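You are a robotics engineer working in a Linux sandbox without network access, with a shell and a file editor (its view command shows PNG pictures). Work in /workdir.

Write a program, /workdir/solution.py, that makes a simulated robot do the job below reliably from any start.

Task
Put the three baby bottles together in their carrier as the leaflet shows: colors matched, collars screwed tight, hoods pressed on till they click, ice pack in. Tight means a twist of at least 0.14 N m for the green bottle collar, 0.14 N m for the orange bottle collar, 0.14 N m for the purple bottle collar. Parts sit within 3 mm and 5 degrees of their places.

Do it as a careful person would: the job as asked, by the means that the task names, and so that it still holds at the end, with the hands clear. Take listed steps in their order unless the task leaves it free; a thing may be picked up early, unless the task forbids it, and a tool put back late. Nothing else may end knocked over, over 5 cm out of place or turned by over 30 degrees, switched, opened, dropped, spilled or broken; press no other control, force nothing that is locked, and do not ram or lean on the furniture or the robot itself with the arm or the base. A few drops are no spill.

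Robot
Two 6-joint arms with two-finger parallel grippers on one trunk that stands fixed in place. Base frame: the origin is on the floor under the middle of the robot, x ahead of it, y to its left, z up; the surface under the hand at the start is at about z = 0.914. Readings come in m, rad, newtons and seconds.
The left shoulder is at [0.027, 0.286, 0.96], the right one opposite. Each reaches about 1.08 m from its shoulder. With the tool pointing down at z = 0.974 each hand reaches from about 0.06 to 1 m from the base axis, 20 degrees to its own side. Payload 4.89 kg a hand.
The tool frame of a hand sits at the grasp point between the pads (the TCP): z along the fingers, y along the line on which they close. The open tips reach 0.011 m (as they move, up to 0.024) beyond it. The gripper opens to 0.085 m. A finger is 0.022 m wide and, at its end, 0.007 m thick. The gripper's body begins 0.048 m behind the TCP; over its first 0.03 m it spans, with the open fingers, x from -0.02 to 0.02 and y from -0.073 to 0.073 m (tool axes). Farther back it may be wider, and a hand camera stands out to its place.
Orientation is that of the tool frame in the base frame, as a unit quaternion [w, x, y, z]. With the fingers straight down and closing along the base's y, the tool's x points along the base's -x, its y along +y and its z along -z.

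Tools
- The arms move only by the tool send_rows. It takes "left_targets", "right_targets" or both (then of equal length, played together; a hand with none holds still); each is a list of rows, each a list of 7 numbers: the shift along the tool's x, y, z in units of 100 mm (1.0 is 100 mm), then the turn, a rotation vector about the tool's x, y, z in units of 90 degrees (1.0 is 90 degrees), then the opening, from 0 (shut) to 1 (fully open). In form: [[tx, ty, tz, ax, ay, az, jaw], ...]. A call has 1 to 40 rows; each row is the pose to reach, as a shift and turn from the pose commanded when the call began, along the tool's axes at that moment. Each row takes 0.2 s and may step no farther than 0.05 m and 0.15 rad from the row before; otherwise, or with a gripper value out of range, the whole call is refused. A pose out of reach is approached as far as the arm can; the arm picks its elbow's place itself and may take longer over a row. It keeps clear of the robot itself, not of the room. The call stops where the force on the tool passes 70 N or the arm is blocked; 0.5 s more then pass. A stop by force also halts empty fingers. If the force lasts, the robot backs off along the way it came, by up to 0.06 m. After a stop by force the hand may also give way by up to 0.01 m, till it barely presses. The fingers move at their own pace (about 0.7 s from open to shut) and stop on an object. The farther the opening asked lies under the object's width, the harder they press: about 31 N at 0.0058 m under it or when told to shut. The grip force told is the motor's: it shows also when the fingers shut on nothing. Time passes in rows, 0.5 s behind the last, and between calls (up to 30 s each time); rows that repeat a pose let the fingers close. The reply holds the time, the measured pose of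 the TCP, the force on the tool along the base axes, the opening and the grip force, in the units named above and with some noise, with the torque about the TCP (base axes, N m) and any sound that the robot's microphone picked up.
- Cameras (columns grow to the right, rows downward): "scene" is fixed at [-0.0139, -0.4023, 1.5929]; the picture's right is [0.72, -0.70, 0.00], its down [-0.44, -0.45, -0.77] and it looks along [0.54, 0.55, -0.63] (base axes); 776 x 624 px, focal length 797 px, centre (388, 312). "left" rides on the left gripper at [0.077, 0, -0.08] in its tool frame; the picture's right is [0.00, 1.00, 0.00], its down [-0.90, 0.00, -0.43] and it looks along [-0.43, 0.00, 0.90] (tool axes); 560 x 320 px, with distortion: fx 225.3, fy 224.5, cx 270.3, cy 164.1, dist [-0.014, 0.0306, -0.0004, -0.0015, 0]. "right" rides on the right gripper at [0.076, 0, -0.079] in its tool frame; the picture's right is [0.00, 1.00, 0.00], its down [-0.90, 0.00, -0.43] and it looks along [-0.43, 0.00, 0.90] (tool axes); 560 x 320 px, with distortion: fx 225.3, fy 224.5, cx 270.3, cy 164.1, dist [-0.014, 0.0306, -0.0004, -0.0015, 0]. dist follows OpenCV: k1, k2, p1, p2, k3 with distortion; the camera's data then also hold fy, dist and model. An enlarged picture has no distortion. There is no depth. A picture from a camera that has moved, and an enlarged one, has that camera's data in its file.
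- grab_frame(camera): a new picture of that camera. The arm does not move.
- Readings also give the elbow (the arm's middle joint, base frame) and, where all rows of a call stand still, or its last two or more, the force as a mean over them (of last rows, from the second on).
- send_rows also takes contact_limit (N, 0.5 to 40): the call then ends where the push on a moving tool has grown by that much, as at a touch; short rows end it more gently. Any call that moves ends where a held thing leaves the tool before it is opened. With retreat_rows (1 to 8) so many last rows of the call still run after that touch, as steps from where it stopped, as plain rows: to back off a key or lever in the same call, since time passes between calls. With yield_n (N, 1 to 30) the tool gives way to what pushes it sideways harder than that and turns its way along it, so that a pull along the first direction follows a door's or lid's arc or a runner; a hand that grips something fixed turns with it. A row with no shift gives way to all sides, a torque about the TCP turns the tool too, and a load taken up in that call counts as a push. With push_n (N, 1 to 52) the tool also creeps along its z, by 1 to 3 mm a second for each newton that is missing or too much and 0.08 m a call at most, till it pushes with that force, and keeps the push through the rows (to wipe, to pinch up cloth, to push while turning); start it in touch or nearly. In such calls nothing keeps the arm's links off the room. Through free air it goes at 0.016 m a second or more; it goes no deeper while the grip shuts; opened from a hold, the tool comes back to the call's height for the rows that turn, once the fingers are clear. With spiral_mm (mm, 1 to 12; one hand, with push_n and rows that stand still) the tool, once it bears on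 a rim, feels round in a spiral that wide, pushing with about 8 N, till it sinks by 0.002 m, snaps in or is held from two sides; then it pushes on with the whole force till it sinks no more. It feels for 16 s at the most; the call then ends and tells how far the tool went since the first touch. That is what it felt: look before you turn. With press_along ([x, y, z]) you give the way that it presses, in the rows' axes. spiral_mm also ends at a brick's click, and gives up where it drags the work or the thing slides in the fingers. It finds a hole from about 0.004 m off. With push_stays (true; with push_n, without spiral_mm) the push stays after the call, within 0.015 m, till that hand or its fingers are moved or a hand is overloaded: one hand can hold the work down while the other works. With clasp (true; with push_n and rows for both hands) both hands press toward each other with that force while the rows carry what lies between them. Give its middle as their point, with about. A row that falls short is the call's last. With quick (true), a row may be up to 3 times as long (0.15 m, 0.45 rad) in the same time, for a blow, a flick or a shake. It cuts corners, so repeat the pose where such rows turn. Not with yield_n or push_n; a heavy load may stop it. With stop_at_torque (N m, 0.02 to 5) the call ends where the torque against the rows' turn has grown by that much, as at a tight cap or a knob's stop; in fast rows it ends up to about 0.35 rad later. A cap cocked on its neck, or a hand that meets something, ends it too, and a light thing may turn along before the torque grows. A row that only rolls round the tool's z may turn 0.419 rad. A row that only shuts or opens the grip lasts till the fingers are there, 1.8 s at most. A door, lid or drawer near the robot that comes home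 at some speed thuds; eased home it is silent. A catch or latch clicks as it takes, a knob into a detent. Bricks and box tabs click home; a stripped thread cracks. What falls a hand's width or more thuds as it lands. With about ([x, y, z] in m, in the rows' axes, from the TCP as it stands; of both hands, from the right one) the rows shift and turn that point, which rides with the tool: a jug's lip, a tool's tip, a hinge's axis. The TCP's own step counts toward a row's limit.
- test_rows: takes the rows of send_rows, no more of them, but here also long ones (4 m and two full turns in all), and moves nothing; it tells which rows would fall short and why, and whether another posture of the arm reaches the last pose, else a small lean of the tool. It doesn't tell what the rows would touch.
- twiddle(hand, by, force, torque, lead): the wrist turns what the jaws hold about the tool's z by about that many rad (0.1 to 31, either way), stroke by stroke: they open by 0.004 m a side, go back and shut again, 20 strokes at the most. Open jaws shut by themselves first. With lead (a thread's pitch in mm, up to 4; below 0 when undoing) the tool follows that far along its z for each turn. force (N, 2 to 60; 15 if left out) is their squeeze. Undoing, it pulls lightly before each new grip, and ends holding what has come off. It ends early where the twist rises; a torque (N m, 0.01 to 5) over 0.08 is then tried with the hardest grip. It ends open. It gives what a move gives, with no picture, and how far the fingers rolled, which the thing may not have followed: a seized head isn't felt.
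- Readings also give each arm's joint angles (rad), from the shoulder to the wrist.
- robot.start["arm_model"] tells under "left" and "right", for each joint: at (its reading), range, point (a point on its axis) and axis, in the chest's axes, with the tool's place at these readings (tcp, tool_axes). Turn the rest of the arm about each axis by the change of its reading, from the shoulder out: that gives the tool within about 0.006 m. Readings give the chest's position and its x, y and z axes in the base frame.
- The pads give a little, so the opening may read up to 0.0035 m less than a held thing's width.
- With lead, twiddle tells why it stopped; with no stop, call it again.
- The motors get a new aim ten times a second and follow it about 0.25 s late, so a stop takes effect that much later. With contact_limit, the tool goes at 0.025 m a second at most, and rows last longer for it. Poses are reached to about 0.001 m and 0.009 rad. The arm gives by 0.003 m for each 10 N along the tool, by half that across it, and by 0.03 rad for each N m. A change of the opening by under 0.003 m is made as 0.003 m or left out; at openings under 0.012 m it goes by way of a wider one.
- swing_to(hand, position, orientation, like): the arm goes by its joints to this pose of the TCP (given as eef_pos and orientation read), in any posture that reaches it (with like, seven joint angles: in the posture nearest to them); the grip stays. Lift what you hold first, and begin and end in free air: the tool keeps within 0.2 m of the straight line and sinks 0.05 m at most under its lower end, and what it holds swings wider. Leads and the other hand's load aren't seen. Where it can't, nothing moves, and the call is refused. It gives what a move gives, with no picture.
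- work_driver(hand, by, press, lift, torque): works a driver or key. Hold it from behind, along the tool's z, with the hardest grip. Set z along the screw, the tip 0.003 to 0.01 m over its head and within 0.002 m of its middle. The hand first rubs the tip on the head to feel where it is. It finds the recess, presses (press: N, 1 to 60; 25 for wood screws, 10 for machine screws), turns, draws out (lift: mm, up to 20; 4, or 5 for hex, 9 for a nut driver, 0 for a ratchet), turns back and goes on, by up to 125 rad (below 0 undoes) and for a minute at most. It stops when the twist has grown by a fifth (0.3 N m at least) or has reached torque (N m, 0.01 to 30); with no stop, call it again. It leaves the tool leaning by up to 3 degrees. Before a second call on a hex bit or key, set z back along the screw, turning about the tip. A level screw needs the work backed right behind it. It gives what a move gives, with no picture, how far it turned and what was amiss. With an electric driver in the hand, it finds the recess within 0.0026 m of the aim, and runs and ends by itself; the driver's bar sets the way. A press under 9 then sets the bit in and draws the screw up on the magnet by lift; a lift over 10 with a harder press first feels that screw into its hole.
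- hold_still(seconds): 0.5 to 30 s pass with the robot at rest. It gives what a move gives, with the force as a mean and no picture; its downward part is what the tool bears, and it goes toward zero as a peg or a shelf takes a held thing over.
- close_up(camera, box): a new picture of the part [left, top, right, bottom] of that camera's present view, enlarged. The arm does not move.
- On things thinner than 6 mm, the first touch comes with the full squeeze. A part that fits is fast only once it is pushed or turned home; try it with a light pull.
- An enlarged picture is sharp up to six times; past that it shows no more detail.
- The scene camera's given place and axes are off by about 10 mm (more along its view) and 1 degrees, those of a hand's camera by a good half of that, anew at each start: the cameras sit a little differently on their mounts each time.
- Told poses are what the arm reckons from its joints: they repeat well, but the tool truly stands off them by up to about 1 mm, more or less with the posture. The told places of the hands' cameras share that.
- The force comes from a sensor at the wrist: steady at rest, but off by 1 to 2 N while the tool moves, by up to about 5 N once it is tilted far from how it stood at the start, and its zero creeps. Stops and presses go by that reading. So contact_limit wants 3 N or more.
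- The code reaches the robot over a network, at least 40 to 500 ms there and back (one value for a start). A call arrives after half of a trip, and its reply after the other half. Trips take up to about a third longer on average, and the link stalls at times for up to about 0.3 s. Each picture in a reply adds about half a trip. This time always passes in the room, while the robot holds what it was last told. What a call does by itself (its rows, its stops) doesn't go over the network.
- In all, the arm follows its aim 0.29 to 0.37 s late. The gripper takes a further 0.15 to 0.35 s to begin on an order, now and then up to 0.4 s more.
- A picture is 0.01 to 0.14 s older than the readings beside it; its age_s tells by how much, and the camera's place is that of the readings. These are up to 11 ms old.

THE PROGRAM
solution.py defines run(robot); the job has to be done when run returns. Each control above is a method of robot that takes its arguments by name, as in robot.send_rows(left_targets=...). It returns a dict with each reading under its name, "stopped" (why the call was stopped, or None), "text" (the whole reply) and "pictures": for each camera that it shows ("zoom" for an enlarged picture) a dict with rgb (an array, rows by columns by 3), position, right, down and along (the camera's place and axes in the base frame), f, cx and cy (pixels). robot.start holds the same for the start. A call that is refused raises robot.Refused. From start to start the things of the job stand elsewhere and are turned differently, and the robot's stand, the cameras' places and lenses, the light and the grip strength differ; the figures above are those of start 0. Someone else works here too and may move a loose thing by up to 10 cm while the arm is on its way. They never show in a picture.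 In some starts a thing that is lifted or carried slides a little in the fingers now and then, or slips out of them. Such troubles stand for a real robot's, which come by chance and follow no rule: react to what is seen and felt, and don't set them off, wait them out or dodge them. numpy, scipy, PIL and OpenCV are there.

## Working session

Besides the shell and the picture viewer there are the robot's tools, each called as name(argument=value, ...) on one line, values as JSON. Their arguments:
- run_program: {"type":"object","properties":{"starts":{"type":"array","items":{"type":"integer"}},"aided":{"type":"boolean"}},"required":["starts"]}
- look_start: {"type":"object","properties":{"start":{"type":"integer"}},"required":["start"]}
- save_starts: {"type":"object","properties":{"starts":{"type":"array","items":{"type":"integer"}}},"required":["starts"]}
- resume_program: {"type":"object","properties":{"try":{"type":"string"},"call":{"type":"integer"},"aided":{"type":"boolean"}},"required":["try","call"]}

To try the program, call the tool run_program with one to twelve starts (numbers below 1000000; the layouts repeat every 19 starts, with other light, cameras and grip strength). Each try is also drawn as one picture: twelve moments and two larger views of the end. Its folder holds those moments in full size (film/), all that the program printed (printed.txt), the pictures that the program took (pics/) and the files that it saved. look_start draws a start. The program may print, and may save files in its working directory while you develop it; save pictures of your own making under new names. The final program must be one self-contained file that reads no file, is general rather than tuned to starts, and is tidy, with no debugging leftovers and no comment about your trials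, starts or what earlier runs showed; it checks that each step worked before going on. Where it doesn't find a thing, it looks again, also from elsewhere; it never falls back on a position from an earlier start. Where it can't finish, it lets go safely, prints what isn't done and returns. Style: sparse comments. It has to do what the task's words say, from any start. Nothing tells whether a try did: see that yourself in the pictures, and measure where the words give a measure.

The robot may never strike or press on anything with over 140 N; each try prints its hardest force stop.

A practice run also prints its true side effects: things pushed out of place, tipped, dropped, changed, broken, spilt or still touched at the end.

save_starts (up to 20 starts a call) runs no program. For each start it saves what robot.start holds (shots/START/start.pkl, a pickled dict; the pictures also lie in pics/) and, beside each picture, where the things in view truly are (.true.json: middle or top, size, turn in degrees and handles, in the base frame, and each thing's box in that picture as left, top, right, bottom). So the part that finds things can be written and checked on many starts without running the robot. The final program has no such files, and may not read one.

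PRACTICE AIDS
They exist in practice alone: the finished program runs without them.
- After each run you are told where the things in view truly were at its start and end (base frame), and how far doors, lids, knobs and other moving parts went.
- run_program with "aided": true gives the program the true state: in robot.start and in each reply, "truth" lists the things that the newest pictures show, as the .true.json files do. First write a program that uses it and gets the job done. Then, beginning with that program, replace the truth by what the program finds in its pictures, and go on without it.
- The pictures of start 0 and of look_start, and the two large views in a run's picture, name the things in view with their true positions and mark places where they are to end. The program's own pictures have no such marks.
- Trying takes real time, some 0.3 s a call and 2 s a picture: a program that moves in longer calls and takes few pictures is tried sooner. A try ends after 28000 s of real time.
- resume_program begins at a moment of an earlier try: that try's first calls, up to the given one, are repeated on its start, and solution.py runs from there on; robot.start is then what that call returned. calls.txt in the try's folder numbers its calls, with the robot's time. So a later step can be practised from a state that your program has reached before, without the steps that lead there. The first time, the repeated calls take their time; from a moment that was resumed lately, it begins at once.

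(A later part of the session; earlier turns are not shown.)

```bash
cd /workdir && cat src/e_job.py
```

```text
CLEAR = 1.125  # an empty hand passes over everything at this height
SQUEEZE, RELEASE = 0.006, 0.018
TWIST = 0.19
SWING_SPOT = np.array([0.42, 0.3, 1.25])
WAITING = np.array([0.45, -0.14, 1.15]), down(0.6)
ZONES = {"left": np.array([0.49, 0.38, 0]), "right": np.array([0.49, -0.06, 0])}
# Place, yaw, pitch and roll of the views that are taken round a spot.
SURVEY = (((0, 0, 1.24), 0, 0, 0), ((0.02, 0.03, 1.2), 1.4, 0, 0), ((-0.04, -0.09, 1.18), 0.2, 0, -0.35),
          ((0.02, -0.02, 1.21), -1.4, 0, 0), ((-0.04, 0.06, 1.19), -0.2, -0.15, 0.35))


def yaw_of(rot):
    return np.arctan2(-rot[0, 1], rot[1, 1])


class Job:
    def __init__(self, robot):
        self.rig = Rig(robot)
        self.left, self.right = Arm(self.rig, "left"), Arm(self.rig, "right")
        self.world = World()
        self.undone = {}

    def use(self, arm):
        (self.right if arm is self.left else self.left).park()
        return arm

    def arm_for(self, point):
        return self.use(self.left if point[1] > 0.18 else self.right)

    def arms_for(self, part, point):
        """Both arms; first one that reaches straight over the part's place, else the one on the point's side."""
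        over = at_height(self.world.seat(part).pos, 1.11)
        arms = (self.left, self.right) if point[1] > 0.18 else (self.right, self.left)
        return sorted(arms, key=lambda arm: not arm.reaches(over, self.facing()))

    def facing(self, yaw=0.0):
        """Pointing down, with the camera over the carrier's labels."""
        return down(yaw_of(self.world.carrier.body.rot) + np.pi / 2 + yaw)

    # Looking

    def look_round(self, arm, spot):
        views = []
        spot = at_height(np.clip(spot, [0.42, -0.3, 0], [0.6, 0.5, 0]), 0)
        for place, *angles in SURVEY:
            arm.travel(spot + place, down(*angles), place[2])
            views.append(arm.look())
        return views

    def survey(self):
        pictures = self.rig.robot.start["pictures"]
        first = {arm: arm.view(pictures[arm.side]) for arm in (self.right, self.left)}
        views = []
        for arm, view in first.items():
            own = [view] + self.look_round(self.use(arm), ZONES[arm.side])
            arm.camera = calibrate(own, ZONES[arm.side] + [0.03, -0.04 * (arm is self.left), 0])
            views += [view.adjust(*arm.camera) for view in own]
        world = self.world
        for part in [world.carrier] + world.parts[::-1]:
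            world.identify(part, views)
        world.note_rack()
        world.note_leaflet(views)
        if world.carrier.lost:
            self.seek(world.carrier)

    def seek(self, part, arm=None):
        """Look round where a part was last, then all over the worktop."""
        part.lost = True
        spots = [np.array([0.5, y, 0]) for y in (0.18, 0.42, -0.06, -0.26)]
        if part.body is not None:
            spots = [part.body.middle] + sorted(spots, key=lambda spot: norm(spot - part.body.pos))
        for spot in spots:
            if arm is None or arm.sign * spot[1] > -0.2:
                if self.world.identify(part, self.look_round(arm or self.arm_for(spot), spot), tipped=True):
                    return
        raise Trouble(f"the {part} was not found")

    def follow(self, part, view):
        """Measure a loose part anew; how far it is from where it was thought to be, or None if it is gone."""
        body = part.showing(part.body)
        near = fit(body, [view], 0.1 * part.freedom(body), body.middle, reaches=(4, 3, 2))
        seen = fit(body, [view], part.freedom(body), body.middle)
        if advantage(seen, near, view) < 0.25:
            seen = near
        if seen.score > 0.65 * part.spec.trust and worktop_share(seen, [view]) < 0.3:
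            part.body = part.tidied(seen)
            return norm(seen.middle - body.middle) + 0.03 * norm(turn_between(body.rot, seen.rot))
        glare = part.colour == "pale" and worktop_share(body, [view]) < 0.2
        return 0.0 if glare else None

    def follow_carrier(self, arm, view):
        """Measure the carrier anew; False if it was not where it had been."""
        carrier, before = self.world.carrier, self.world.carrier.body
        seen = fit(before, [view], sliding(0.01, 0.1), covers=self.world.covers())
        if seen.score < carrier.spec.trust:
            self.seek(carrier, arm)
            return False
        carrier.body = seen
        return norm(seen.pos - before.pos) < 0.008

    def target(self, part, view):
        """Where a part belongs; what goes on a bottle follows that bottle."""
        seat = self.world.seat(part)
        if part.kind not in ("bottle", "ice pack"):
            bottle = fit(self.world.seat(self.world.part("bottle", part.well)), [view], sliding(0.001), reaches=(3, 2, 2))
            seat.pos = at_height(bottle.pos, seat.pos[2])
        return seat

    def measure_hold(self, arm, view):
        """Find out how the part sits in the fingers."""
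        self.check_hold(arm)
        across, closing, along = arm.rot.T
        pads, view.covers = arm.pos + 0.012 * along, []
        freedom = np.array([np.r_[0.0003 * across, 0, 0, 0], np.r_[0.002 * closing, 0, 0, 0],
                            np.r_[0.001 * UP, 0, 0, 0], np.r_[0, 0, 0, 0.05 * closing]])
        best = steady = fit(arm.load, [view], freedom[:3], reaches=(4, 3, 2))
        lead = 0.15
        for drop, swing in product(np.arange(0, 0.026, 0.005), (0, -0.15, 0.15, -0.3, 0.3)):
            guess = steady.moved(np.r_[-drop * UP, swing * closing], pads)
            slid = fit(guess, [view], freedom[:3 + bool(swing)], pads, reaches=(4, 2))
            gain = advantage(slid, steady, view) - 0.35 * bool(swing)
            if gain > lead:
                best, lead = slid, gain
        arm.held = best.within(arm.pos, arm.rot)
        view.covers = best.hulls()

    # Handling

    def check_hold(self, arm):
        if arm.read("grasp_force") < 3 or arm.gap < arm.opening + 0.0015:
            raise Trouble(f"the {arm.part} is not in the hand")

    def choose(self, arm, options, gaps, but, crowded=False):
        """The cheapest of some (cost, pos, rot, ...) that the arm reaches with room for the hand."""
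        crowding, points = self.world.crowding(but), np.concatenate([hand_points(gap) for gap in gaps])
        best, least = None, 20
        for cost, pos, rot, *rest in sorted(options, key=lambda option: option[0]):
            if cost >= least:
                break
            cost += 0 if crowded else crowding(pos + points @ rot.T)
            if cost < least and arm.reaches(pos, rot) and arm.reaches(pos + 0.012 * UP, rot):
                cost += crowding(arm.links(pos, rot))
                if cost < least:
                    best, least = (pos, rot, *rest), cost
        return best

    def plan_grip(self, arm, part):
        options = []
        own = np.concatenate(part.body.hulls())
        for cost, pos, rot, width in part.grips():
            local = (own - pos) @ rot
            if not np.any((local[:, 2] < -0.046) & (np.abs(local[:, 0]) < 0.03)):
                options.append((cost + 0.4 * abs(yaw_of(rot)), pos, rot, width))
        if not options:
            return None
        opening = max(part.spec.opening, min(options[0][3] + 0.015, 0.085))
        grip = self.choose(arm, options, (opening, options[0][3]), [part])
        return grip and (*grip, opening)

    def take(self, part):
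        """Grip a part, looking at it from above and again between the fingers."""
        for _ in range(5):
            if part.lost:
                self.seek(part)
            plans = ((arm, self.plan_grip(arm, part)) for arm in self.arms_for(part, part.body.pos))
            arm, grip = next((plan for plan in plans if plan[1]), (None, None))
            if arm is None:
                raise Trouble(f"there is no room to grip the {part}")
            pos, rot, width, arm.opening = grip
            self.use(arm)
            planned = part.body.middle
            arm.travel(pos + 0.07 * UP, rot, CLEAR)
            shift = self.follow(part, arm.look())
            part.lost = shift is None
            if part.lost or shift > 0.012:
                continue
            pos = pos + at_height(part.body.middle - planned, 0)
            arm.settle(pos + 0.04 * UP, arm.lean(pos + 0.04 * UP, rot))
            touched = arm.feel(pos, rot) and arm.pos[2] > pos[2] + 0.002
            shift = self.follow(part, arm.look())
            if touched or shift is None or shift > 0.004:
                part.lost = touched or shift is None
                continue
            arm.grip(width - SQUEEZE)
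            if arm.read("grasp_force") > 3 and abs(arm.gap - width) < 0.0035:
                arm.part, arm.held = part, part.body.within(arm.pos, arm.rot)
                part.lost = True
                return arm
            arm.grip(grip[3])
            part.lost = True
        raise Trouble(f"the {part} could not be gripped")

    def carry_height(self, arm):
        tallest = max([1.03] + [hull[:, 2].max() for hull in self.world.covers()])
        return max(CLEAR, tallest + 0.03 + arm.pos[2] - np.concatenate(arm.load.hulls())[:, 2].min())

    def pose_for(self, arm, body):
        """The tool pose that puts the held part at the pose of a body."""
        rot = body.rot @ arm.held.rot.T
        return body.pos - rot @ arm.held.pos, rot

    def lower(self, arm, pos, rot):
        """Lower the held part till it bears; how far above pos that was."""
        if not arm.reaches(arm.pos, rot):
            arm.feel(pos + 0.012 * UP, arm.lean(pos + 0.012 * UP, rot))
        arm.feel(pos - 0.014 * UP, rot)
        self.check_hold(arm)
        return arm.pos[2] - pos[2]

    def release(self, arm):
        if arm.held is not None:
            arm.part.body = arm.load
        arm.part = arm.held = None
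        arm.grip(arm.opening + RELEASE)

    def set_down(self, arm):
        """Put the held part down as nearly upright as the grip allows, or else back where it was."""
        part = arm.part
        spots = self.world.free_spots((arm.load.middle + self.world.seat(part).middle) / 2, [part])[:8]
        options = [(12, *self.pose_for(arm, part.body), part.body)]
        for cost, top in part.stances(arm.held.rot[1]):
            stance = Rotation.align_vectors([UP], [top])[0].as_matrix()
            for rest, (rank, spot) in product(resting(part.shape, [heading @ stance for heading in headings(12)]), enumerate(spots)):
                body = Body(part.shape, rest.pos + at_height(spot - rest.middle, 0), rest.rot)
                pos, rot = self.pose_for(arm, body)
                outward = rot[:, 2] @ unit(at_height(pos - arm.chain.points[0], 0))
                if rot[2, 2] < -0.2:
                    options.append((cost + 0.1 * rank + 0.15 * abs(yaw_of(rot)) - outward, pos, rot, body))
        choice = self.choose(arm, options, (arm.opening + RELEASE, arm.gap), [part])
        if choice is None:
            raise Trouble(f"there is no room to put the {part} down")
        pos, rot, body = choice
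        arm.travel(pos + 0.07 * UP, rot, self.carry_height(arm) + 0.04)
        self.measure_hold(arm, arm.look())
        pos, rot = self.pose_for(arm, body)
        arm.move(pos + 0.025 * UP, rot, step=0.02)
        self.lower(arm, pos, rot)
        self.release(arm)
        arm.move(arm.pos + 0.07 * UP, rot, step=0.015, rest=1)

    def plan_seat(self, arm, seat):
        part = arm.part
        options = []
        for heading in headings(2 if part.kind == "ice pack" else 24):
            for flip in (np.eye(3), turn([np.pi, 0, 0]))[:1 + (part.kind == "ice pack")]:
                body = Body(seat.shape, seat.pos, seat.rot @ heading @ flip)
                body.pos = body.pos + seat.middle - body.middle
                pos, rot = self.pose_for(arm, body)
                if rot[2, 2] < -0.2:
                    options.append((0.5 * abs(wrap(yaw_of(rot) - yaw_of(self.facing()))), pos, rot, body))
        own = [other for other in self.world.stack(part.well) if other.placed or other is part]
        choice = self.choose(arm, options, (arm.opening + RELEASE, arm.gap), own, crowded=part.kind == "ice pack")
        if choice is None:
            raise Trouble(f"the hand cannot bring the {part} to its place")
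        return choice[2].within(seat.pos, seat.rot)

    def insert(self, arm):
        """Bring the held part over its place, line it up by eye and lower it in."""
        part, spec = arm.part, arm.part.spec
        seat = self.world.seat(part)
        way = self.plan_seat(arm, seat)
        lifts = [self.carry_height(arm) - self.pose_for(arm, way.carried(seat.pos, seat.rot))[0][2], spec.entry + 0.01 - spec.seat]
        for _ in range(4):
            for lift in lifts:
                pos, rot = self.pose_for(arm, way.carried(seat.pos, seat.rot))
                far = norm((pos - arm.pos)[:2]) > 0.02
                arm.travel(pos + lift * UP, rot, self.carry_height(arm) if far else 0)
                view = arm.look()
                self.measure_hold(arm, view)
                steady = self.follow_carrier(arm, view)
                seat = self.target(part, view) if steady else self.world.seat(part)
            if not steady:
                continue
            pos, rot = self.pose_for(arm, way.carried(seat.pos, seat.rot))
            over = pos + (spec.entry + 0.004 - spec.seat) * UP
            arm.settle(over, arm.lean(over, rot))
            short = self.lower(arm, pos, rot)
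            if short > 0.004 and rot[2, 2] < -0.95:
                arm.rows(np.zeros((3, 6)), push_n=8, spiral_mm=4)
                short = self.lower(arm, at_height(arm.pos, pos[2]), arm.rot)
            if -0.012 < short < 0.004:
                self.release(arm)
                return
            arm.rise(over[2] + 0.006)
        raise Trouble(f"the {part} did not go into its place")

    def confirm(self, arm, part):
        """Draw back and see that the part has stayed in its place."""
        facing = arm.rot if part.kind == "ice pack" else self.facing()
        height = 1.14 if arm.rot[2, 2] > -0.95 else 1.115
        arm.travel(at_height(arm.pos if part.kind == "ice pack" else self.world.seat(part).pos, height), facing, height)
        view = arm.look()
        self.follow_carrier(arm, view)
        seat = self.target(part, view)
        seen = fit(part.showing(seat), [view], sliding(0.003), reaches=(5, 3, 2))
        if part.kind == "nipple":
            part.placed = sample(view.map("teal"), view.project(seat.at(np.outer([0.001, 0.011], UP)))).max() < 0.5
        else:
            part.placed = seen.score > 0.7 * part.spec.trust and norm(seen.pos - seat.pos) < 0.003
        if not part.placed:
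            raise Trouble(f"the {part} did not stay in its place")

    def install(self, part):
        """Bring a part to its place, starting over if it gets away."""
        for _ in range(6):
            try:
                arm = self.take(part)
                upright = part.body.tilt < 0.35 or (part.kind == "ice pack" and part.body.tilt > 2.8)
                arm.rise(self.carry_height(arm))
                arm.rows(np.zeros((1, 6)))
                self.measure_hold(arm, arm.look())
                if upright or part.kind == "vent":
                    self.insert(arm)
                    self.confirm(arm, part)
                    return
                self.set_down(arm)
            except Trouble as trouble:
                print(f"{part}: {trouble}")
                self.let_go()
        raise Trouble("it could not be put in its place")

    def let_go(self):
        """Put down whatever is still held, and note where a fallen part was last."""
        for arm in (self.left, self.right):
            if arm.held is not None:
                try:
                    self.rig.call("hold_still", seconds=1.5)
                    self.check_hold(arm)
                    self.set_down(arm)
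                except Trouble:
                    self.release(arm)

    # Collars and hoods

    def run_down(self, collar):
        """Spin a collar down its thread till it bears."""
        arm = self.use(self.arms_for(collar, collar.body.pos)[0])
        grip = at_height(self.over_bottle(arm, collar, self.facing()), 1.046)
        arm.move(grip, self.facing(), step=0.02)
        for stroke in range(4):
            arm.roll(arm.sign * arm.joints[5] - 2.5)
            arm.settle(grip, down(yaw_of(arm.rot)))
            idle = arm.read("wrist_torque")[2]
            arm.grip(collar.spec.width - SQUEEZE)
            gripped = abs(arm.gap - collar.spec.width) < 0.003
            if gripped:
                arm.roll(5, rate=0.35, push_n=9)
            bears = stroke > 1 and arm.read("wrist_torque")[2] - idle > 0.055
            arm.grip(0.058)
            arm.go(grip)
            if bears or not gripped:
                break
        arm.roll(arm.sign * arm.joints[5])
        arm.rise(1.11)
        if not gripped:
            raise Trouble("it is not on its bottle")

    def over_bottle(self, arm, part, facing):
        """Hover over a part's bottle and return where its axis is."""
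        arm.opening = 0.06
        for _ in range(3):
            arm.travel(at_height(self.world.seat(part).pos, 1.11), facing, 1.11)
            view = arm.look()
            if self.follow_carrier(arm, view):
                return self.target(part, view).pos
        raise Trouble("the carrier keeps moving")

    def hold_bottle(self, well):
        """Take a bottle in the left hand, from the front, so that it cannot spin."""
        arm, bottle = self.left, self.world.part("bottle", well)
        options = []
        for skew in (0, 0.1, -0.1):
            rot = level(yaw_of(self.facing(skew)), 0.1)
            low = at_height(self.world.seat(bottle).pos, 0.98) - 0.008 * rot[:, 2]
            lower = arm.chain.solve(low, rot, [0.4, 0, 2.2, 0.6, -2, 0])
            upper = None if lower is None else arm.chain.solve(low + 0.16 * UP, rot, lower)
            if upper is not None:
                options.append((min(abs(np.sin(lower[4])), abs(np.sin(upper[4])), 0.6) - 0.3 * abs(skew), low, rot, upper))
        if not options:
            raise Trouble("its bottle cannot be held")
        _, low, rot, joints = max(options, key=lambda option: option[0])
        arm.opening = 0.064
        if arm.joints[4] > 0:
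            self.use(arm).travel(SWING_SPOT, down(), SWING_SPOT[2])
            arm.swing(low + 0.21 * UP, rot, joints)
        if not arm.go(low + 0.16 * UP, rot) or arm.feel(low, rot, limit=8):
            raise Trouble("the hand did not get round its bottle")
        arm.grip(0)
        if abs(arm.gap - bottle.spec.width) > 0.004:
            raise Trouble("its bottle was not caught")

    def leave_bottle(self):
        if self.left.pos[2] < 1.13:
            self.left.grip(0.064)
            self.left.go(at_height(self.left.pos, 1.14), step=0.02)

    def stand_down(self):
        arm = self.left
        if arm.joints[4] < 0:
            self.leave_bottle()
            arm.go(at_height(arm.pos, 1.19))
            arm.swing(SWING_SPOT, down(), arm.chain.home)

    def tighten(self, collar):
        for again in range(3):
            try:
                if again:
                    self.stand_down()
                    self.over_bottle(self.use(self.right), collar, self.facing())
                self.right.travel(*WAITING, 1.15)
                self.hold_bottle(collar.well)
                self.twist(self.right, collar)
                return
            except Trouble as trouble:
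                print(f"{collar}: {trouble}")
            finally:
                self.right.grip(0.06)
                self.right.travel(*WAITING, 1.15)
                self.leave_bottle()
        raise Trouble("it did not come tight")

    def twist(self, arm, collar):
        """Turn a collar in small steps till the wrist feels the twist that is wanted."""
        axis = at_height(self.over_bottle(arm, collar, self.facing(1.3)), 1.031)
        ways = (self.facing(1.3) @ turn([0, -pitch, 0]) for pitch in np.arange(0, 0.31, 0.05))
        rot = next((way for way in ways if arm.reaches(axis - 0.012 * way[:, 2], way)), None)
        if rot is None:
            raise Trouble("it is out of reach")
        pos = axis - 0.012 * rot[:, 2]
        arm.move(pos + 0.025 * UP, rot, step=0.02)
        if arm.feel(pos, rot) and arm.pos[2] > pos[2] + 0.004:
            raise Trouble("the hand did not get round it")
        for _ in range(18):
            idle = np.mean([arm.rows(np.zeros((2, 6)))["right_wrist_torque"][2] for _ in range(2)])
            arm.grip(0)
            if abs(arm.gap - collar.spec.width) > 0.004:
                raise Trouble("it was not caught")
            twists = [0.0]
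            while wrap(yaw_of(rot) - yaw_of(arm.rot)) < 0.8 and len(twists) < 30:
                step = np.interp(twists[-1], (0.04, 0.08, 0.15), (0.1, 0.04, 0.02)) if len(twists) > 2 else 0.02
                arm.go(rot=turn(-step * UP) @ arm.rot)
                twists.append(arm.read("wrist_torque")[2] - idle)
                if np.mean(twists[-2:]) > TWIST or twists[-1] > TWIST + 0.03:
                    return
            arm.grip(0.06)
            arm.settle(pos, rot)
        raise Trouble("it keeps turning")

    def press(self, hood):
        """Push a hood down with the shut fingers till it clicks."""
        arm = self.use(self.arms_for(hood, hood.body.pos)[0])
        facing = self.facing()
        top = at_height(self.world.seat(hood).pos, 1.099)
        arm.travel(top + 0.02 * UP, facing, top[2] + 0.02)
        arm.grip(0)
        arm.feel(top, facing, limit=4)
        clicked = any(re.search("snap|click", arm.rows(np.zeros((8, 6)), push_n=force)["text"]) for force in (20, 35, 50))
        arm.rise(CLEAR)
        if not clicked:
            raise Trouble("it did not click")

    # The whole job

    def attempt(self, part, *steps):
        """Do some steps on a part, unless its bottle has already been given up."""
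        if any(other.well == part.well for other in self.undone):
            self.undone.setdefault(part, "an earlier step failed")
            return
        try:
            for step in steps:
                step(part)
        except Trouble as trouble:
            self.undone[part] = trouble

    def assemble(self):
        self.survey()
        parts = {kind: [part for part in self.world.parts if part.kind == kind] for kind in KINDS}
        for part in parts["bottle"] + parts["vent"] + parts["nipple"]:
            self.attempt(part, self.install)
        for part in parts["collar"]:
            self.attempt(part, self.install, self.run_down)
        for part in parts["collar"]:
            self.attempt(part, self.tighten)
        self.stand_down()
        for part in parts["hood"]:
            self.attempt(part, self.install, self.press)
        self.attempt(parts["ice pack"][0], self.install)

    def finish(self):
        self.let_go()
        self.stand_down()
        self.left.park()
        self.right.park()


def run(robot):
    job = Job(robot)
    for stage in (job.assemble, job.finish):
        try:
            stage()
        except Trouble as trouble:
            print(f"Stopped: {trouble}")
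    for part in job.world.parts:
        if part in job.undone or not part.placed:
            print(f"Not done: {part} ({job.undone.get(part, 'not reached')})")
```

```bash
cd /workdir && cat dev/wrap.py dev/ed.py dev/odd.py dev/data.py dev/t_w.py dev/t_mh4.py dev/mk_held.py; ls; ls tries | tail -15
```

```text
import pickle, time, traceback, inspect
np.set_printoptions(precision=1, suppress=True, linewidth=200)
LOG, OUT, CALLS = [], [], [0]
def say(rig, *a): OUT.append(f"{rig.now['t']:6.1f} #{CALLS[0]} " + ' '.join(str(x) for x in a))
def where(): return '<'.join([f.function for f in inspect.stack(0)[2:9] if f.function not in ('w', 'look', 'run', 'attempt', 'assemble', '<genexpr>', '_run')][:3])
_call = Rig.call
def call(self, name, **k):
    CALLS[0] += 1
    r = _call(self, name, **k)
    if 'left_eef_pos' in r:
        ex = [l for l in r['text'].split('\n') if l and not l.startswith(('left_', 'right_', 'chest', 't:', 'left j', 'right j', 'stopped', 'hardest', 'stops so'))]
        if ex or (r['stopped'] and 'changed by as much' not in r['stopped']): say(self, '   !', name, where(), r['stopped'], ex)
    else:
        JOB.truth = r.get('truth', [])
        arm = getattr(JOB, k['camera'])
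        LOG.append(dict(tag=where(), n=CALLS[0], cam=k['camera'], pic=r['pictures'][k['camera']], now={a: b for a, b in self.now.items() if a not in ('pictures', 'truth')}, truth=JOB.truth, cal=arm.camera,
                        held=arm.held and (str(arm.part), arm.held.pos, arm.held.rot)))
    return r
Rig.call = call
def err(part, body):
    key = {'bottle': part.well + ' travel', 'vent': 'vent', 'nipple': 'nipple', 'ice pack': 'ice', 'carrier': 'carrier'}.get(part.kind, part.well + ' bottle ' + part.kind)
    c = [t for t in JOB.truth if key in t['name']]
    if not c: return ''
    t = min(c, key=lambda t: norm(body.middle - t['centre']))
    return f"err {(body.middle - t['centre']) * 1e3} true tilt {t['tilt']}"
def after(cls, name, text):
    f = getattr(cls, name)
    def w(self, *a, **k):
        try: r = f(self, *a, **k)
        except Trouble as e:
            say(JOB.rig, '   TROUBLE in', name, e); raise
        t = text(self, r, *a, **k)
        if t: say(JOB.rig, name, t)
        return r
    setattr(cls, name, w)
def pose(b): return f"{b.middle * 1e3} tilt {np.degrees(b.tilt):.0f} score {b.score:.2f}"
after(World, 'identify', lambda s, r, p, v, tipped=False: (tipped or not r) and f"{p} {r} {r and pose(p.body)} {r and err(p, p.body)}")
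after(Job, 'survey', lambda s, r: ' '.join(f"{p.kind[0]}{p.body.score:.2f}" for p in [s.world.carrier] + s.world.parts if not p.lost))
after(Job, 'follow', lambda s, r, p, v: f"{p} shift {r if r is None else round(r * 1e3, 1)} {p.body.score:.2f} {err(p, p.body)}")
after(Job, 'take', lambda s, a, p: f"{p} {a.side} gap {a.gap} {a.read('grasp_force')} yaw {yaw_of(a.rot):.2f} lean {np.degrees(np.arccos(min(1, -a.rot[2, 2]))):.0f}")
after(Job, 'measure_hold', lambda s, r, a, v: f"{a.held.middle * 1e3} pitch {np.degrees(np.arctan2(a.held.rot[0, 2], -a.held.rot[2, 2])):.1f} {a.hold_score:.2f} {err(a.part, a.load)}")
after(Job, 'follow_carrier', lambda s, r, a, v: (not r or s.world.carrier.body.score < .5) and f"{r} {s.world.carrier.body.score:.2f} {err(s.world.carrier, s.world.carrier.body)}")
after(Job, 'lower', lambda s, r, a, p, R: f"short {r * 1e3:.1f} yaw {wrap(yaw_of(a.rot) - yaw_of(s.facing())):.2f} F {a.read('ft_force')}")
after(Job, 'confirm', lambda s, r, a, p: f"{p} {err(p, s.world.seat(p))}")
after(Job, 'set_down', lambda s, r, a: f"{a.pos * 1e3} lean {np.degrees(np.arccos(min(1, -a.rot[2, 2]))):.0f}")
after(Job, 'run_down', lambda s, r, p: f"{p}")
after(Job, 'hold_bottle', lambda s, r, w: f"{w} F {s.left.read('ft_force')}")
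after(Job, 'press', lambda s, r, p: f"{p}")
after(Job, 'tighten', lambda s, r, p: f"{p} {TQ}" + str(TQ.clear() or ''))
TQ = []
after(Arm, 'roll', lambda s, r, a, *b, **k: 'push_n' in k and f"stroke {s.pos[2]} {s.read('wrist_torque')[2]}")
after(Arm, 'go', lambda s, r, *a, **k: 'rot' in k and not a and TQ.append(float(s.read('wrist_torque')[2])))
_within = Body.within
def within(self, pos, rot):
    for a in (JOB.left, JOB.right): a.hold_score = self.score
    return _within(self, pos, rot)
Body.within = within
_init = Job.__init__
def init(self, robot):
    global JOB
    JOB = self; self.truth = []; _init(self, robot)
    for c in ('left', 'right', 'scene'):
        if c in robot.start['pictures']: LOG.append(dict(tag='start', n=0, cam=c, pic=robot.start['pictures'][c], now={k: v for k, v in robot.start.items() if k not in ('pictures', 'truth')}, truth=robot.start.get('truth', [])))
Job.__init__ = init
_run = run
def run(robot):
    t = time.time(); c = time.process_time()
    try: _run(robot)
    except Exception: print(traceback.format_exc()); OUT.append(traceback.format_exc())
    pickle.dump(LOG, open('log.pkl', 'wb')); open('trace.txt', 'w').write('\n'.join(OUT) + '\n')
    print('real', round(time.time() - t), 'cpu', round(time.process_time() - c), 'sim', JOB.rig.now['t'], 'calls', CALLS[0])
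class F:
    def __init__(s,name): s.p=name if '/' in name else __import__('glob').glob(f'/workdir/src/{name}*.py')[0]; s.s=open(s.p).read()
    def rep(s,a,b):
        assert s.s.count(a)>=1,a
        s.s=s.s.replace(a,b); s.save(); return s
    def span(s,a,b,t):
        i=s.s.index(a); j=s.s.index(b,i+1) if b else len(s.s); s.s=s.s[:i]+t+s.s[j:]; s.save(); return s
    def save(s): open(s.p,'w').write(s.s)
import sys,re,glob
for d in sorted(glob.glob(f'/workdir/runs/{sys.argv[1]}*')):
    print('==',d.split('/')[-1]); last=None; k=0; name=''; T=[]
    for l in open(d+'/trace.txt'):
        l=re.sub(r' +',' ',l.strip()).replace('true tilt','tt').replace('measure_hold','mh').replace('; the commanded pose is now the measured one','')
        w=l.split(); odd=True
        if len(w)<3: continue
        e=re.search(r'err \[([^\]]*)\]',l); e=[float(x) for x in e.group(1).split()] if e else [0,0,0]
        big=max(map(abs,e[:2]))>3.5 or abs(e[2])>4
        if w[2]=='follow': odd=big or 'None' in l or float(w[w.index('shift')+1])>3.5
        elif w[2]=='mh': odd=big or abs(float(w[w.index('pitch')+1]))>3
        elif w[2]=='lower': odd=abs(float(w[4]))>3
        elif w[2]=='take': name=' '.join(w[3:5]); odd='lean 0' not in l
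        elif w[2]=='confirm': odd=big
        elif w[2]=='follow_carrier': odd=w[3]=='False' or float(w[4])<.43
        elif w[2]=='tighten': T.append(l[l.index('['):].replace(' ','').replace('0.','.')); odd=False
        elif w[2] in('roll','run_down','hold_bottle','press','survey') or 'heard: snap' in l: odd=False
        if odd:
            k+=1
            if k<=int(sys.argv[2]): print(' ',(l+(' <'+name if w[2] in('mh','lower') else ''))[:170])
    print('  tq',*T)
import pickle,glob,numpy as np,sys,re
sys.path.insert(0,'/workdir/dev'); sys.path.insert(0,'/workdir')
from mont import mont
np.set_printoptions(precision=2,suppress=True,linewidth=200)
RUNS=['013_start3']+[f'014_start{s}' for s in (0,1,2,4,5,6,7,9,12,14,15,18)]
def load(r): return pickle.load(open(f'/workdir/runs/{r}/log.pkl','rb'))
def bgr(l): return l['pic']['rgb'][...,::-1].copy()
import types,os,time
S=types.ModuleType('S'); sys.modules['S']=S
exec(compile(''.join(open(f).read() for f in sorted(glob.glob('/workdir/src/[a-e]*.py'))),'src','exec'),S.__dict__)
def tool(l):
    h=l['cam']; n=l['now']; return np.array(n[h+'_eef_pos']),S.Rotation.from_quat(np.roll(n[h+'_orientation'],-1)).as_matrix(),n[h+'_finger_gap']
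def view(l,cal=None):
    v=S.View(l['pic'],*tool(l))
    return v.adjust(*cal[l['cam']]) if cal else v
def cal(r,L=None):
    f=f'/workdir/dev/cache/{r}.cal'
    if not os.path.exists(f):
        os.makedirs('/workdir/dev/cache',exist_ok=True); L=L or load(r); c={}
        for h,m in (('left',(.52,.3,0)),('right',(.5,-.06,0))):
            c[h]=S.calibrate([view(l) for l in L if l['tag'] in('survey','start') and l['cam']==h][:6],np.array(m))
        pickle.dump(c,open(f,'wb'))
    return pickle.load(open(f,'rb'))
PAL=dict(green=(0,255,0),orange=(0,128,255),purple=(255,0,200),teal=(255,255,0),blue=(255,0,0),pale=(200,200,200))
def classes(v):
    im=sum(v.map(k)[...,None]*np.array(c) for k,c in PAL.items())+v.map('worktop')[...,None]*np.array([20,40,60])
    return np.clip(im*(.4+.6*v.map('open')[...,None])+(1-v.map('open')[...,None])*np.array([0,0,70]),0,255).astype(np.uint8)
KINDS={'travel bottle':'bottle','vent':'vent','nipple':'nipple','collar':'collar','hood':'hood','ice':'ice pack','carrier':'carrier'}
def kindcol(t):
    k=[v for n,v in KINDS.items() if n in t['name']][0]
    return k,{'vent':'teal','nipple':'pale','ice pack':'blue','carrier':'pale'}.get(k,t['name'].split()[0])
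def body(t):
    k,c=kindcol(t); return S.Body(S.shape_of(k,c),np.array([*t['centre'][:2],t['foot_top_z'][0]]),S.turn(S.UP*np.radians(t['yaw'])))
def draw(v,bodies,z=3,pad=25,covers=(),crop=True):
    im=cv2.resize(v.rgb[...,::-1],None,fx=z,fy=z,interpolation=cv2.INTER_CUBIC); P=[]
    for b,col in zip(bodies,[(0,255,255),(255,0,0),(0,0,255)]*9):
        for c,(p,n) in b.edges(v,covers).items():
            for q in v.project(p): cv2.circle(im,tuple(((q+.5)*z-.5).round().astype(int).tolist()),1,col,-1); P.append(q)
    if not P or not crop: return im
    lo=np.maximum((np.min(P,0)-pad)*z,0).astype(int); hi=((np.max(P,0)+pad)*z).astype(int)
    return im[lo[1]:hi[1],lo[0]:hi[0]]
import cv2
def view2(l):
    v=S.View(l['pic'],*tool(l)); return v.adjust(*l['cal'])
def heldbody(l):
    n,p,R=l['held']; w,_,k=n.partition(' ') if n!='ice pack' else ('','',n)
    c={'vent':'teal','nipple':'pale','ice pack':'blue'}.get(k,w); return S.Body(S.shape_of(k,c),p,R).carried(*tool(l)[:2])
from fake import *
def job2(r):
    L=load(r); cal={l['cam']:l['cal'] for l in L if 'cal' in l}
    ls=[l for l in L if (l['tag'].endswith('survey') or l['tag']=='start') and l['cam']!='scene']; vs=[view(l,cal) for l in ls]
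    class R: start=pickle.load(open(f'/workdir/shots/{int(r.split("start")[1])%19}/start.pkl','rb'))
    J=S.Job(R); W=J.world
    for p in [W.carrier]+W.parts[::-1]: W.identify(p,vs)
    W.note_rack(); W.note_leaflet(vs); return J,L
if __name__=='__main__':
    J,L=job2('017_start47'); W=J.world
    for p in W.parts[:13]: p.placed=True
    P=W.part('hood','orange'); P.lost=True; vs=[view2(l) for l in L if 533<l['n']<=550]; print(W.identify(P,vs,True))
    cr=W.crowding([P]); pts=np.concatenate([S.hand_points(g) for g in (.062,.043)])
    for c,pos,rot,w in P.grips(): print(round(c,2),pos*1e3,rot[:,2],rot[:,0],cr(pos+pts@rot.T),[a.reaches(pos,rot) for a in (J.left,J.right)],J.right.reaches(pos,rot) and cr(J.right.links(pos,rot)))
    cv2.imwrite('/tmp/a.png',np.hstack([draw(v,[P.body],z=1,crop=False) for v in vs[:3]]))
from data import *
import collections, itertools
from scipy.spatial.distance import cdist
D=pickle.load(open('cache/held.pkl','rb')); E=collections.defaultdict(list)
def support(b,v,slack=1.5):
    out=[np.zeros((0,3))]
    for c,(p,n) in b.edges(v).items():
        px=v.project(p); o,k=S.find_edges(v,c,px,n,2*slack); out.append(np.c_[px,S.ramp(k,.15,.5)*np.exp(-(o/slack)**2)])
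    return np.concatenate(out)
def contest(a,b):
    if not len(a) or not len(b): return 0,0,0,0
    d=cdist(a[:,:2],b[:,:2])>2.7; A=a[d.all(1),2]; B=b[d.all(0),2]
    return A.sum()/(len(A)+3),B.sum()/(len(B)+3),len(A),len(B)
def measure(b,v,p,R):
    pad=p+R[:,2]*.012
    F=np.array([np.r_[R[:,0]*.0003,0,0,0],np.r_[R[:,1]*.002,0,0,0],np.r_[0,0,.001,0,0,0]])
    st=S.fit(b,[v],F,reaches=(4,3,2)); s0=support(st,v); best=(-9,0,0,0); flat=0
    F=np.r_[F,[np.r_[0,0,0,R[:,1]*.05]]]
    for dz,sw in itertools.product(np.arange(0,.026,.005),(0,.15,-.15,.3,-.3)):
        f=S.fit(st.moved(np.r_[0,0,-dz,R[:,1]*sw],pad),[v],F,pad,reaches=(4,2)); a,c,na,nb=contest(s0,support(f,v))
        sw=S.turn_between(b.rot,f.rot)@R[:,1]
        if abs(sw)>.07: best=max(best,(c-a,a,c,np.degrees(sw)))
        else: flat=max(flat,c-a)
    return (best[0]-flat,*best[1:])
for d in D[::3]+[d for d in D if d['kc'][0]=='ice pack']:
    l=d['l']; v=view2(l); p,R,g=tool(l); b=S.Body(S.shape_of(*d['kc']),d['pos'],d['rot']).carried(p,R)
    if abs(d['drop'])>.002: print('real',measure(b,v,p,R)); continue
    E[d['kc'][0]].append([measure(b.moved(np.r_[0,0,dz,R[:,1]*sw],p+R[:,2]*.012),v,p,R) for dz,sw in ((0,0),(0.01,0),(0,.25))])
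for k,e in E.items():
    e=np.array(e); print(k,len(e))
    for j,dz in enumerate(('same','drop','swing')):
        print('  ',dz,'margin',np.percentile(e[:,j,0],[0,10,50,90,100]),'steady',np.percentile(e[:,j,1],[0,50,90,100]),'alt',np.percentile(e[:,j,2],[0,10,50,100]),'swing',np.percentile(e[:,j,3],[0,10,50,90,100]).round(1))
from data import *
D=[]
for r in RUNS:
    L=load(r); C=cal(r,L); prior=None
    for l in L:
        tg=l['tag'].split()
        if tg[0]=='pre':
            v=view(l,C); p,R,g=tool(l); prior=None
            c=[t for t in l['truth'] if kindcol(t)[0]==tg[1] and np.linalg.norm((t['centre']-p)[:2])<.008 and t['tilt']<3]
            if c:
                b=body(c[0]); sb=S.Body(b.shape[tg[1]=='vent':],b.pos,b.rot); f=S.fit(sb,[v],S.sliding(.02)); prior=(kindcol(c[0]),S.Body(b.shape,f.pos,b.rot).within(p,R))
        if tg[0] in('hover','held') and prior and prior[0][0]==tg[1]:
            p,R,g=tool(l); b=prior[1].carried(p,R)
            c=[t for t in l['truth'] if kindcol(t)[0]==tg[1] and np.linalg.norm((t['centre']-b.middle))<.03]
            if not c: continue
            l=dict(l,cal=C[l['cam']]); D.append(dict(r=r,l=l,kc=prior[0],pos=prior[1].pos,rot=prior[1].rot,drop=b.middle[2]-c[0]['centre'][2]))
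for r in ('016_start21','016_start31'):
    L=load(r); prior=None
    for l in L:
        if l['tag'].startswith('install'): prior=l['held']
        if l['tag'].startswith(('install','insert')):
            l=dict(l,held=prior); b=heldbody(l); k=prior[0].split(' ',1)[1] if prior[0]!='ice pack' else 'ice pack'
            c=[t for t in l['truth'] if kindcol(t)[0]==k and np.linalg.norm((t['centre']-b.middle))<.01 and abs(t['tilt']-np.degrees(b.tilt))<2]
            if c: D.append(dict(r=r,l=l,kc=kindcol(c[0]),pos=prior[1],rot=prior[2],drop=b.middle[2]-c[0]['centre'][2]))
pickle.dump(D,open('cache/held.pkl','wb')); print(len(D),[(d['r'],d['kc'],round(d['drop']*1e3)) for d in D if abs(d['drop'])>.002])
build.sh
dev
pics
runs
shots
solution.py
src
start0
viewls: cannot access 'tries': No such file or directory
```

```bash
cd /workdir && cat dev/mk_ins.py dev/t_al.py dev/fake.py; ls runs; python dev/odd.py 017_start4[257] 30; grep -n -i "slid\|slip" runs/01[467]*/printed.txt | head
```

```text
from data import *
D=[]
for d in sorted(glob.glob('/workdir/runs/01[67]*')):
    r=d.split('/')[-1]; L=load(r); placed=[]
    for i,l in enumerate(L):
        if l['tag'].startswith('install') and i+2<len(L) and L[i+2]['tag'].startswith('insert'):
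            D.append(dict(r=r,above=L[i-2],pre=L[i-1],held=l,hi=L[i+1],lo=L[i+2]))
pickle.dump(D,open('cache/ins.pkl','wb')); print(len(D))
from data import *
import collections
D=pickle.load(open('cache/ins.pkl','rb')); E=collections.defaultdict(lambda: collections.defaultdict(list))
def tr(l,key,near):
    c=[t for t in l['truth'] if key in t['name']]
    t=min(c,key=lambda t:np.linalg.norm(t['centre']-near),default=None)
    return t if t and np.linalg.norm(t['centre']-near)<.02 and t['tilt']<2 else None
for d in D:
    name=d['held']['held'][0]
    if name=='ice pack': continue
    well,kind=name.split(); l=dict(d['lo'],held=d['held']['held']); v=view2(l); p,R,g=tool(l); b=heldbody(l)
    t=tr(l,kind if kind!='bottle' else 'travel',b.middle)
    if not t or abs(b.middle[2]-t['centre'][2])>.003 or R[2,2]>-.9995: continue
    X=lambda a,c:((np.array(a)-c)*[1,1,0]@R)[:2]*1e3
    W=S.World(); ca=[x for x in l['truth'] if 'carrier' in x['name']][0]; W.carrier.body=body(dict(ca)); W.carrier.body.shape=W.carrier.shape
    P=W.part(kind,well)
    for q in W.parts[:W.parts.index(P)]: q.placed=True
    H={'grip':b}
    H['y']=S.fit(b,[v],np.array([np.r_[R[:,1]*.002,0,0,0]]),reaches=(4,3,2))
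    H['xy']=S.fit(b,[v],np.array([np.r_[R[:,1]*.002,0,0,0],np.r_[R[:,0]*.002,0,0,0]]),reaches=(4,3,2))
    v.covers=H['y'].hulls(); W.carrier.body=S.fit(W.carrier.body,[v],S.sliding(.01,.1),covers=W.covers())
    bo=W.seat(W.part('bottle',well)); T={'well':bo}
    if kind=='bottle': tt=body(ca).at(np.array([.078*(S.COLOURS.index(well)-1),-.016,0]))
    else:
        tt=tr(l,well+' travel',bo.middle)['centre']; T['band']=S.fit(bo,[v],S.sliding(.001),reaches=(3,2,2))
        if kind=='hood':
            c=W.seat(W.part('collar',well)); c.pos[2]=1.020; T['collar']=S.fit(c,[v],S.sliding(.002),reaches=(4,3,2))
        if kind=='nipple':
            c=W.seat(W.part('vent',well)); T['vent']=S.fit(W.part('vent',well).showing(c),[v],S.sliding(.002),reaches=(4,3,2))
    for a,h in H.items():
        for c,x in T.items(): E[kind][a+'/'+c].append(X(x.pos,tt)-X(h.pos,t['centre']))
for k,e in E.items():
    print(k)
    for n,x in e.items(): x=np.array(x); print(f'   {n:12}',len(x),'mean',x.mean(0),'sd',x.std(0),'rms %.2f max %.1f'%(np.sqrt((x**2).sum(1).mean()),S.norm(x).max()))
"""A kinematic stand-in for the robot, to catch plain coding errors: planner only."""
from data import *
import pickle
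def job(r):
    L=load(r); C=cal(r,L); ls=[l for l in L if l['tag'] in('survey','start') and l['cam']!='scene'][:12]; vs=[view(l,C) for l in ls]
    class R: start=pickle.load(open(f'/workdir/shots/{r.split("start")[1]}/start.pkl','rb'))
    J=S.Job(R); W=J.world
    for p in [W.carrier]+W.parts[::-1]: W.identify(p,vs)
    W.note_rack(); W.note_leaflet(vs); return J
def pose(J,arm,pos,rot,gap):
    J.rig.now=dict(J.rig.now); J.rig.now.update({arm.side+'_eef_pos':pos,arm.side+'_orientation':np.roll(S.Rotation.from_matrix(rot).as_quat(),1),arm.side+'_finger_gap':gap})
if __name__=='__main__':
  for r in RUNS[:int(sys.argv[1])]:
    J=job(r); W=J.world; out=[]; t0=time.time()
    for p in W.parts:
        arm,g=next(((a,g) for a in J.arms_for(p,p.body.pos) if (g:=J.plan_grip(a,p))),(None,None))
        if g is None: out.append(f'{p}:NONE'); continue
        pos,rot,w,o=g; pose(J,arm,pos,rot,w); arm.opening=w-.006; arm.part=p; arm.held=p.body.within(pos,rot); p.lost=True; seat=W.seat(p)
        way=J.plan_seat(arm,seat); p2,r2=J.pose_for(arm,way.carried(seat.pos,seat.rot)); p.placed=True
        out.append(f"{p.kind[0]}{arm.side[0]}{np.degrees(S.yaw_of(rot)):.0f}{'*' if rot[2,2]>-.999 else ''}/{np.degrees(S.wrap(S.yaw_of(r2)-S.yaw_of(J.facing()))):.0f}"); arm.held=None
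    print(r,round(time.time()-t0),*out)
002_start8
003_start8
004_start8
005_start8
006_start8
007_start8
008_start8
009_start8
010_start8
011_start8
012_start8
013_start12
013_start3
014_start0
014_start1
014_start12
014_start14
014_start15
014_start18
014_start2
014_start4
014_start5
014_start6
014_start7
014_start9
015_start0
016_start21
016_start31
017_start38
017_start39
017_start41
017_start42
017_start43
017_start44
017_start45
017_start46
017_start47
017_start48
== 017_start42
  79.4 #53 lower short 25.9 yaw -0.00 F [-0.2 0. -0.2] <green bottle
  98.6 #54 ! send_rows rows<insert<install None ['the left tool went since the first touch: [-0.0039, 0.0001, -0.0013]']
  160.2 #100 lower short 26.4 yaw -0.78 F [-0.4 -0.1 1. ] <purple bottle
  166.5 #101 ! send_rows rows<insert<install stopped in row 3 (left hand): it sank and bears again, or is held from two sides ['the left tool went since the first touch: [-
  238.5 #150 lower short -3.2 yaw 0.00 F [ 0. -0.1 0.2] <orange vent
  305.0 #197 mh [-1.3 -0.4 7.9] pitch -6.4 0.74 err [ 1.5 -0. -1.4] tt 0 <green nipple
  351.8 #232 follow purple nipple shift None 0.79 err [ 27.1 -48.5 -0.7] tt 0
  372.0 #247 identify purple nipple True [589.1 50.4 934.3] tilt 0 score 0.73 err [0.1 0.4 0.3] tt 0
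  597.1 #389 take purple collar right gap 0.0444 24.9 yaw 0.00 lean 1
  929.1 #584 TROUBLE in confirm the purple hood did not stay in its place
  945.8 #596 identify purple hood False False False
  963.0 #608 identify purple hood False False False
  983.6 #623 identify purple hood False False False
  1006.5 #639 identify purple hood False False False
  1027.9 #655 identify purple hood False False False
  1027.9 #655 TROUBLE in take the purple hood was not found
  1046.4 #667 identify purple hood False False False
  1063.8 #679 identify purple hood False False False
  1084.9 #694 identify purple hood False False False
  1107.6 #710 identify purple hood False False False
  1129.0 #726 identify purple hood False False False
  1129.0 #726 TROUBLE in take the purple hood was not found
  1147.2 #738 identify purple hood False False False
  1164.5 #750 identify purple hood False False False
  1185.6 #765 identify purple hood False False False
  1208.4 #781 identify purple hood False False False
  1229.9 #797 identify purple hood False False False
  1229.9 #797 TROUBLE in take the purple hood was not found
  1248.1 #809 identify purple hood False False False
  1265.3 #821 identify purple hood False False False
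  tq [.23,.23,.24] [.2,.19,.22,.23,.23,.26] [.2,.2,.22,.24,.25]
== 017_start45
  108.0 #65 take orange bottle left gap 0.0515 23.4 yaw -0.00 lean 1
  149.5 #93 mh [ 0.1 -1.4 16.9] pitch -0.1 0.53 err [-2. -0.1 4.5] tt 1 <purple bottle
  157.7 #98 lower short 3.6 yaw -0.79 F [-0.2 -0.1 1.3] <purple bottle
  955.9 #554 TROUBLE in confirm the purple hood did not stay in its place
  975.0 #566 identify purple hood False False False
  994.9 #578 identify purple hood False False False
  1018.5 #593 identify purple hood False False False
  1044.3 #609 identify purple hood False False False
  1068.2 #625 identify purple hood False False False
  1068.2 #625 TROUBLE in take the purple hood was not found
  1088.4 #637 identify purple hood False False False
  1108.0 #649 identify purple hood False False False
  1131.7 #664 identify purple hood False False False
  1157.3 #680 identify purple hood False False False
  1181.5 #696 identify purple hood False False False
  1181.5 #696 TROUBLE in take the purple hood was not found
  1201.6 #708 identify purple hood False False False
  1221.1 #720 identify purple hood False False False
  1244.4 #735 identify purple hood False False False
  1269.8 #751 identify purple hood False False False
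  1293.9 #767 identify purple hood False False False
  1293.9 #767 TROUBLE in take the purple hood was not found
  1314.3 #779 identify purple hood False False False
  1334.2 #791 identify purple hood False False False
  1357.6 #806 identify purple hood False False False
  1383.2 #822 identify purple hood False False False
  1407.6 #838 identify purple hood False False False
  1407.6 #838 TROUBLE in take the purple hood was not found
  1428.1 #850 identify purple hood False False False
  1447.6 #862 identify purple hood False False False
  tq [.24] [.16,.14,.16,.17,.2,.2,.21,.22] [.13,.18,.19,.21,.22]
== 017_start47
  140.4 #90 take purple bottle left gap 0.0517 27.6 yaw 0.00 lean 1
  669.5 #418 TROUBLE in hold_bottle swing_to was refused: it found no way there; nothing moved
  886.0 #533 ! send_rows rows<go<move stopped in row 8 (right hand): the held thing left the tool ['heard: thud']
  910.3 #550 identify orange hood True [ 680. -168.3 934.9] tilt 112 score 0.91 err [ 1. 0.7 -0.1] tt 111
  910.3 #550 TROUBLE in take there is no room to grip the orange hood
  910.3 #550 TROUBLE in take there is no room to grip the orange hood
  910.3 #550 TROUBLE in take there is no room to grip the orange hood
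  910.3 #550 TROUBLE in take there is no room to grip the orange hood
  910.3 #550 TROUBLE in take there is no room to grip the orange hood
  978.0 #592 mh [-39.4 1.1 46.1] pitch -0.2 0.68 err [-1.2 0.4 -4.6] tt 1 <ice pack
  981.4 #594 mh [-39.6 0.9 49. ] pitch -0.2 0.71 err [-0.6 2. -7. ] tt 1 <ice pack
  983.4 #596 mh [-39.8 0.9 47.5] pitch -0.2 0.78 err [-1.5 1.8 -5.5] tt 1 <ice pack
  994.9 #600 lower short -4.6 yaw 1.56 F [-0.5 0.6 1.9] <ice pack
  tq [.18,.19,.19,.21] [.18,.2,.19,.17,.22,.22] [.05,.06,.21,.2]
```

```bash
cd /workdir/dev && time python t_al.py
```

```text
bottle
   grip/well    31 mean [ 0.67 -0.98] sd [1.06 1.22] rms 2.00 max 4.2
   y/well       31 mean [ 0.67 -0.53] sd [1.06 1.09] rms 1.74 max 4.7
   xy/well      31 mean [ 0.7  -0.16] sd [0.7  0.89] rms 1.34 max 2.5
vent
   grip/well    31 mean [-0.29 -0.59] sd [1.01 1.02] rms 1.58 max 3.2
   grip/band    31 mean [ 0.16 -0.61] sd [0.6  0.88] rms 1.24 max 2.4
   y/well       31 mean [-0.29  0.01] sd [1.01 0.86] rms 1.35 max 2.7
   y/band       31 mean [ 0.16 -0.01] sd [0.6  0.68] rms 0.92 max 1.7
   xy/well      31 mean [-0.29 -0.01] sd [1.05 0.84] rms 1.37 max 2.7
   xy/band      31 mean [ 0.15 -0.03] sd [0.67 0.65] rms 0.95 max 1.7
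nipple
   grip/well    34 mean [ 0.79 -0.15] sd [1.26 0.9 ] rms 1.75 max 2.8
   grip/band    34 mean [ 1.2  -0.14] sd [0.72 0.63] rms 1.54 max 3.0
   grip/vent    34 mean [ 1.41 -0.15] sd [0.88 0.86] rms 1.88 max 3.7
   y/well       34 mean [0.79 0.12] sd [1.26 0.75] rms 1.67 max 2.7
   y/band       34 mean [1.2  0.12] sd [0.72 0.41] rms 1.47 max 2.4
   y/vent       34 mean [1.41 0.11] sd [0.88 0.77] rms 1.84 max 3.4
   xy/well      34 mean [0.18 0.15] sd [1.09 0.75] rms 1.34 max 2.3
   xy/band      34 mean [0.59 0.16] sd [0.58 0.39] rms 0.93 max 2.0
   xy/vent      34 mean [0.79 0.15] sd [0.75 0.75] rms 1.33 max 2.7
collar
   grip/well    35 mean [ 0.1  -0.19] sd [0.97 1.09] rms 1.47 max 3.6
   grip/band    35 mean [ 0.52 -0.19] sd [0.59 0.85] rms 1.17 max 2.2
   y/well       35 mean [0.1  0.08] sd [0.97 0.82] rms 1.28 max 2.7
   y/band       35 mean [0.52 0.08] sd [0.59 0.54] rms 0.96 max 1.6
   xy/well      35 mean [0.08 0.05] sd [1.02 0.78] rms 1.29 max 2.9
   xy/band      35 mean [0.5  0.05] sd [0.54 0.5 ] rms 0.89 max 1.7
hood
   grip/well    21 mean [ 0.32 -0.38] sd [1.02 1.15] rms 1.62 max 2.9
   grip/band    21 mean [ 0.58 -0.38] sd [0.56 1.07] rms 1.39 max 2.8
   grip/collar  21 mean [ 0.17 -0.37] sd [0.53 1.09] rms 1.28 max 2.9
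   y/well       21 mean [0.32 0.27] sd [1.02 0.8 ] rms 1.36 max 2.7
   y/band       21 mean [0.58 0.28] sd [0.56 0.72] rms 1.11 max 2.1
   y/collar     21 mean [0.17 0.29] sd [0.53 0.76] rms 0.99 max 1.7
   xy/well      21 mean [0.49 0.32] sd [0.93 0.76] rms 1.34 max 2.5
   xy/band      21 mean [0.75 0.32] sd [0.48 0.66] rms 1.16 max 1.9
   xy/collar    21 mean [0.34 0.34] sd [0.46 0.71] rms 0.97 max 1.6
real	0m13.493s
user	0m11.611s
sys	0m2.457s
```

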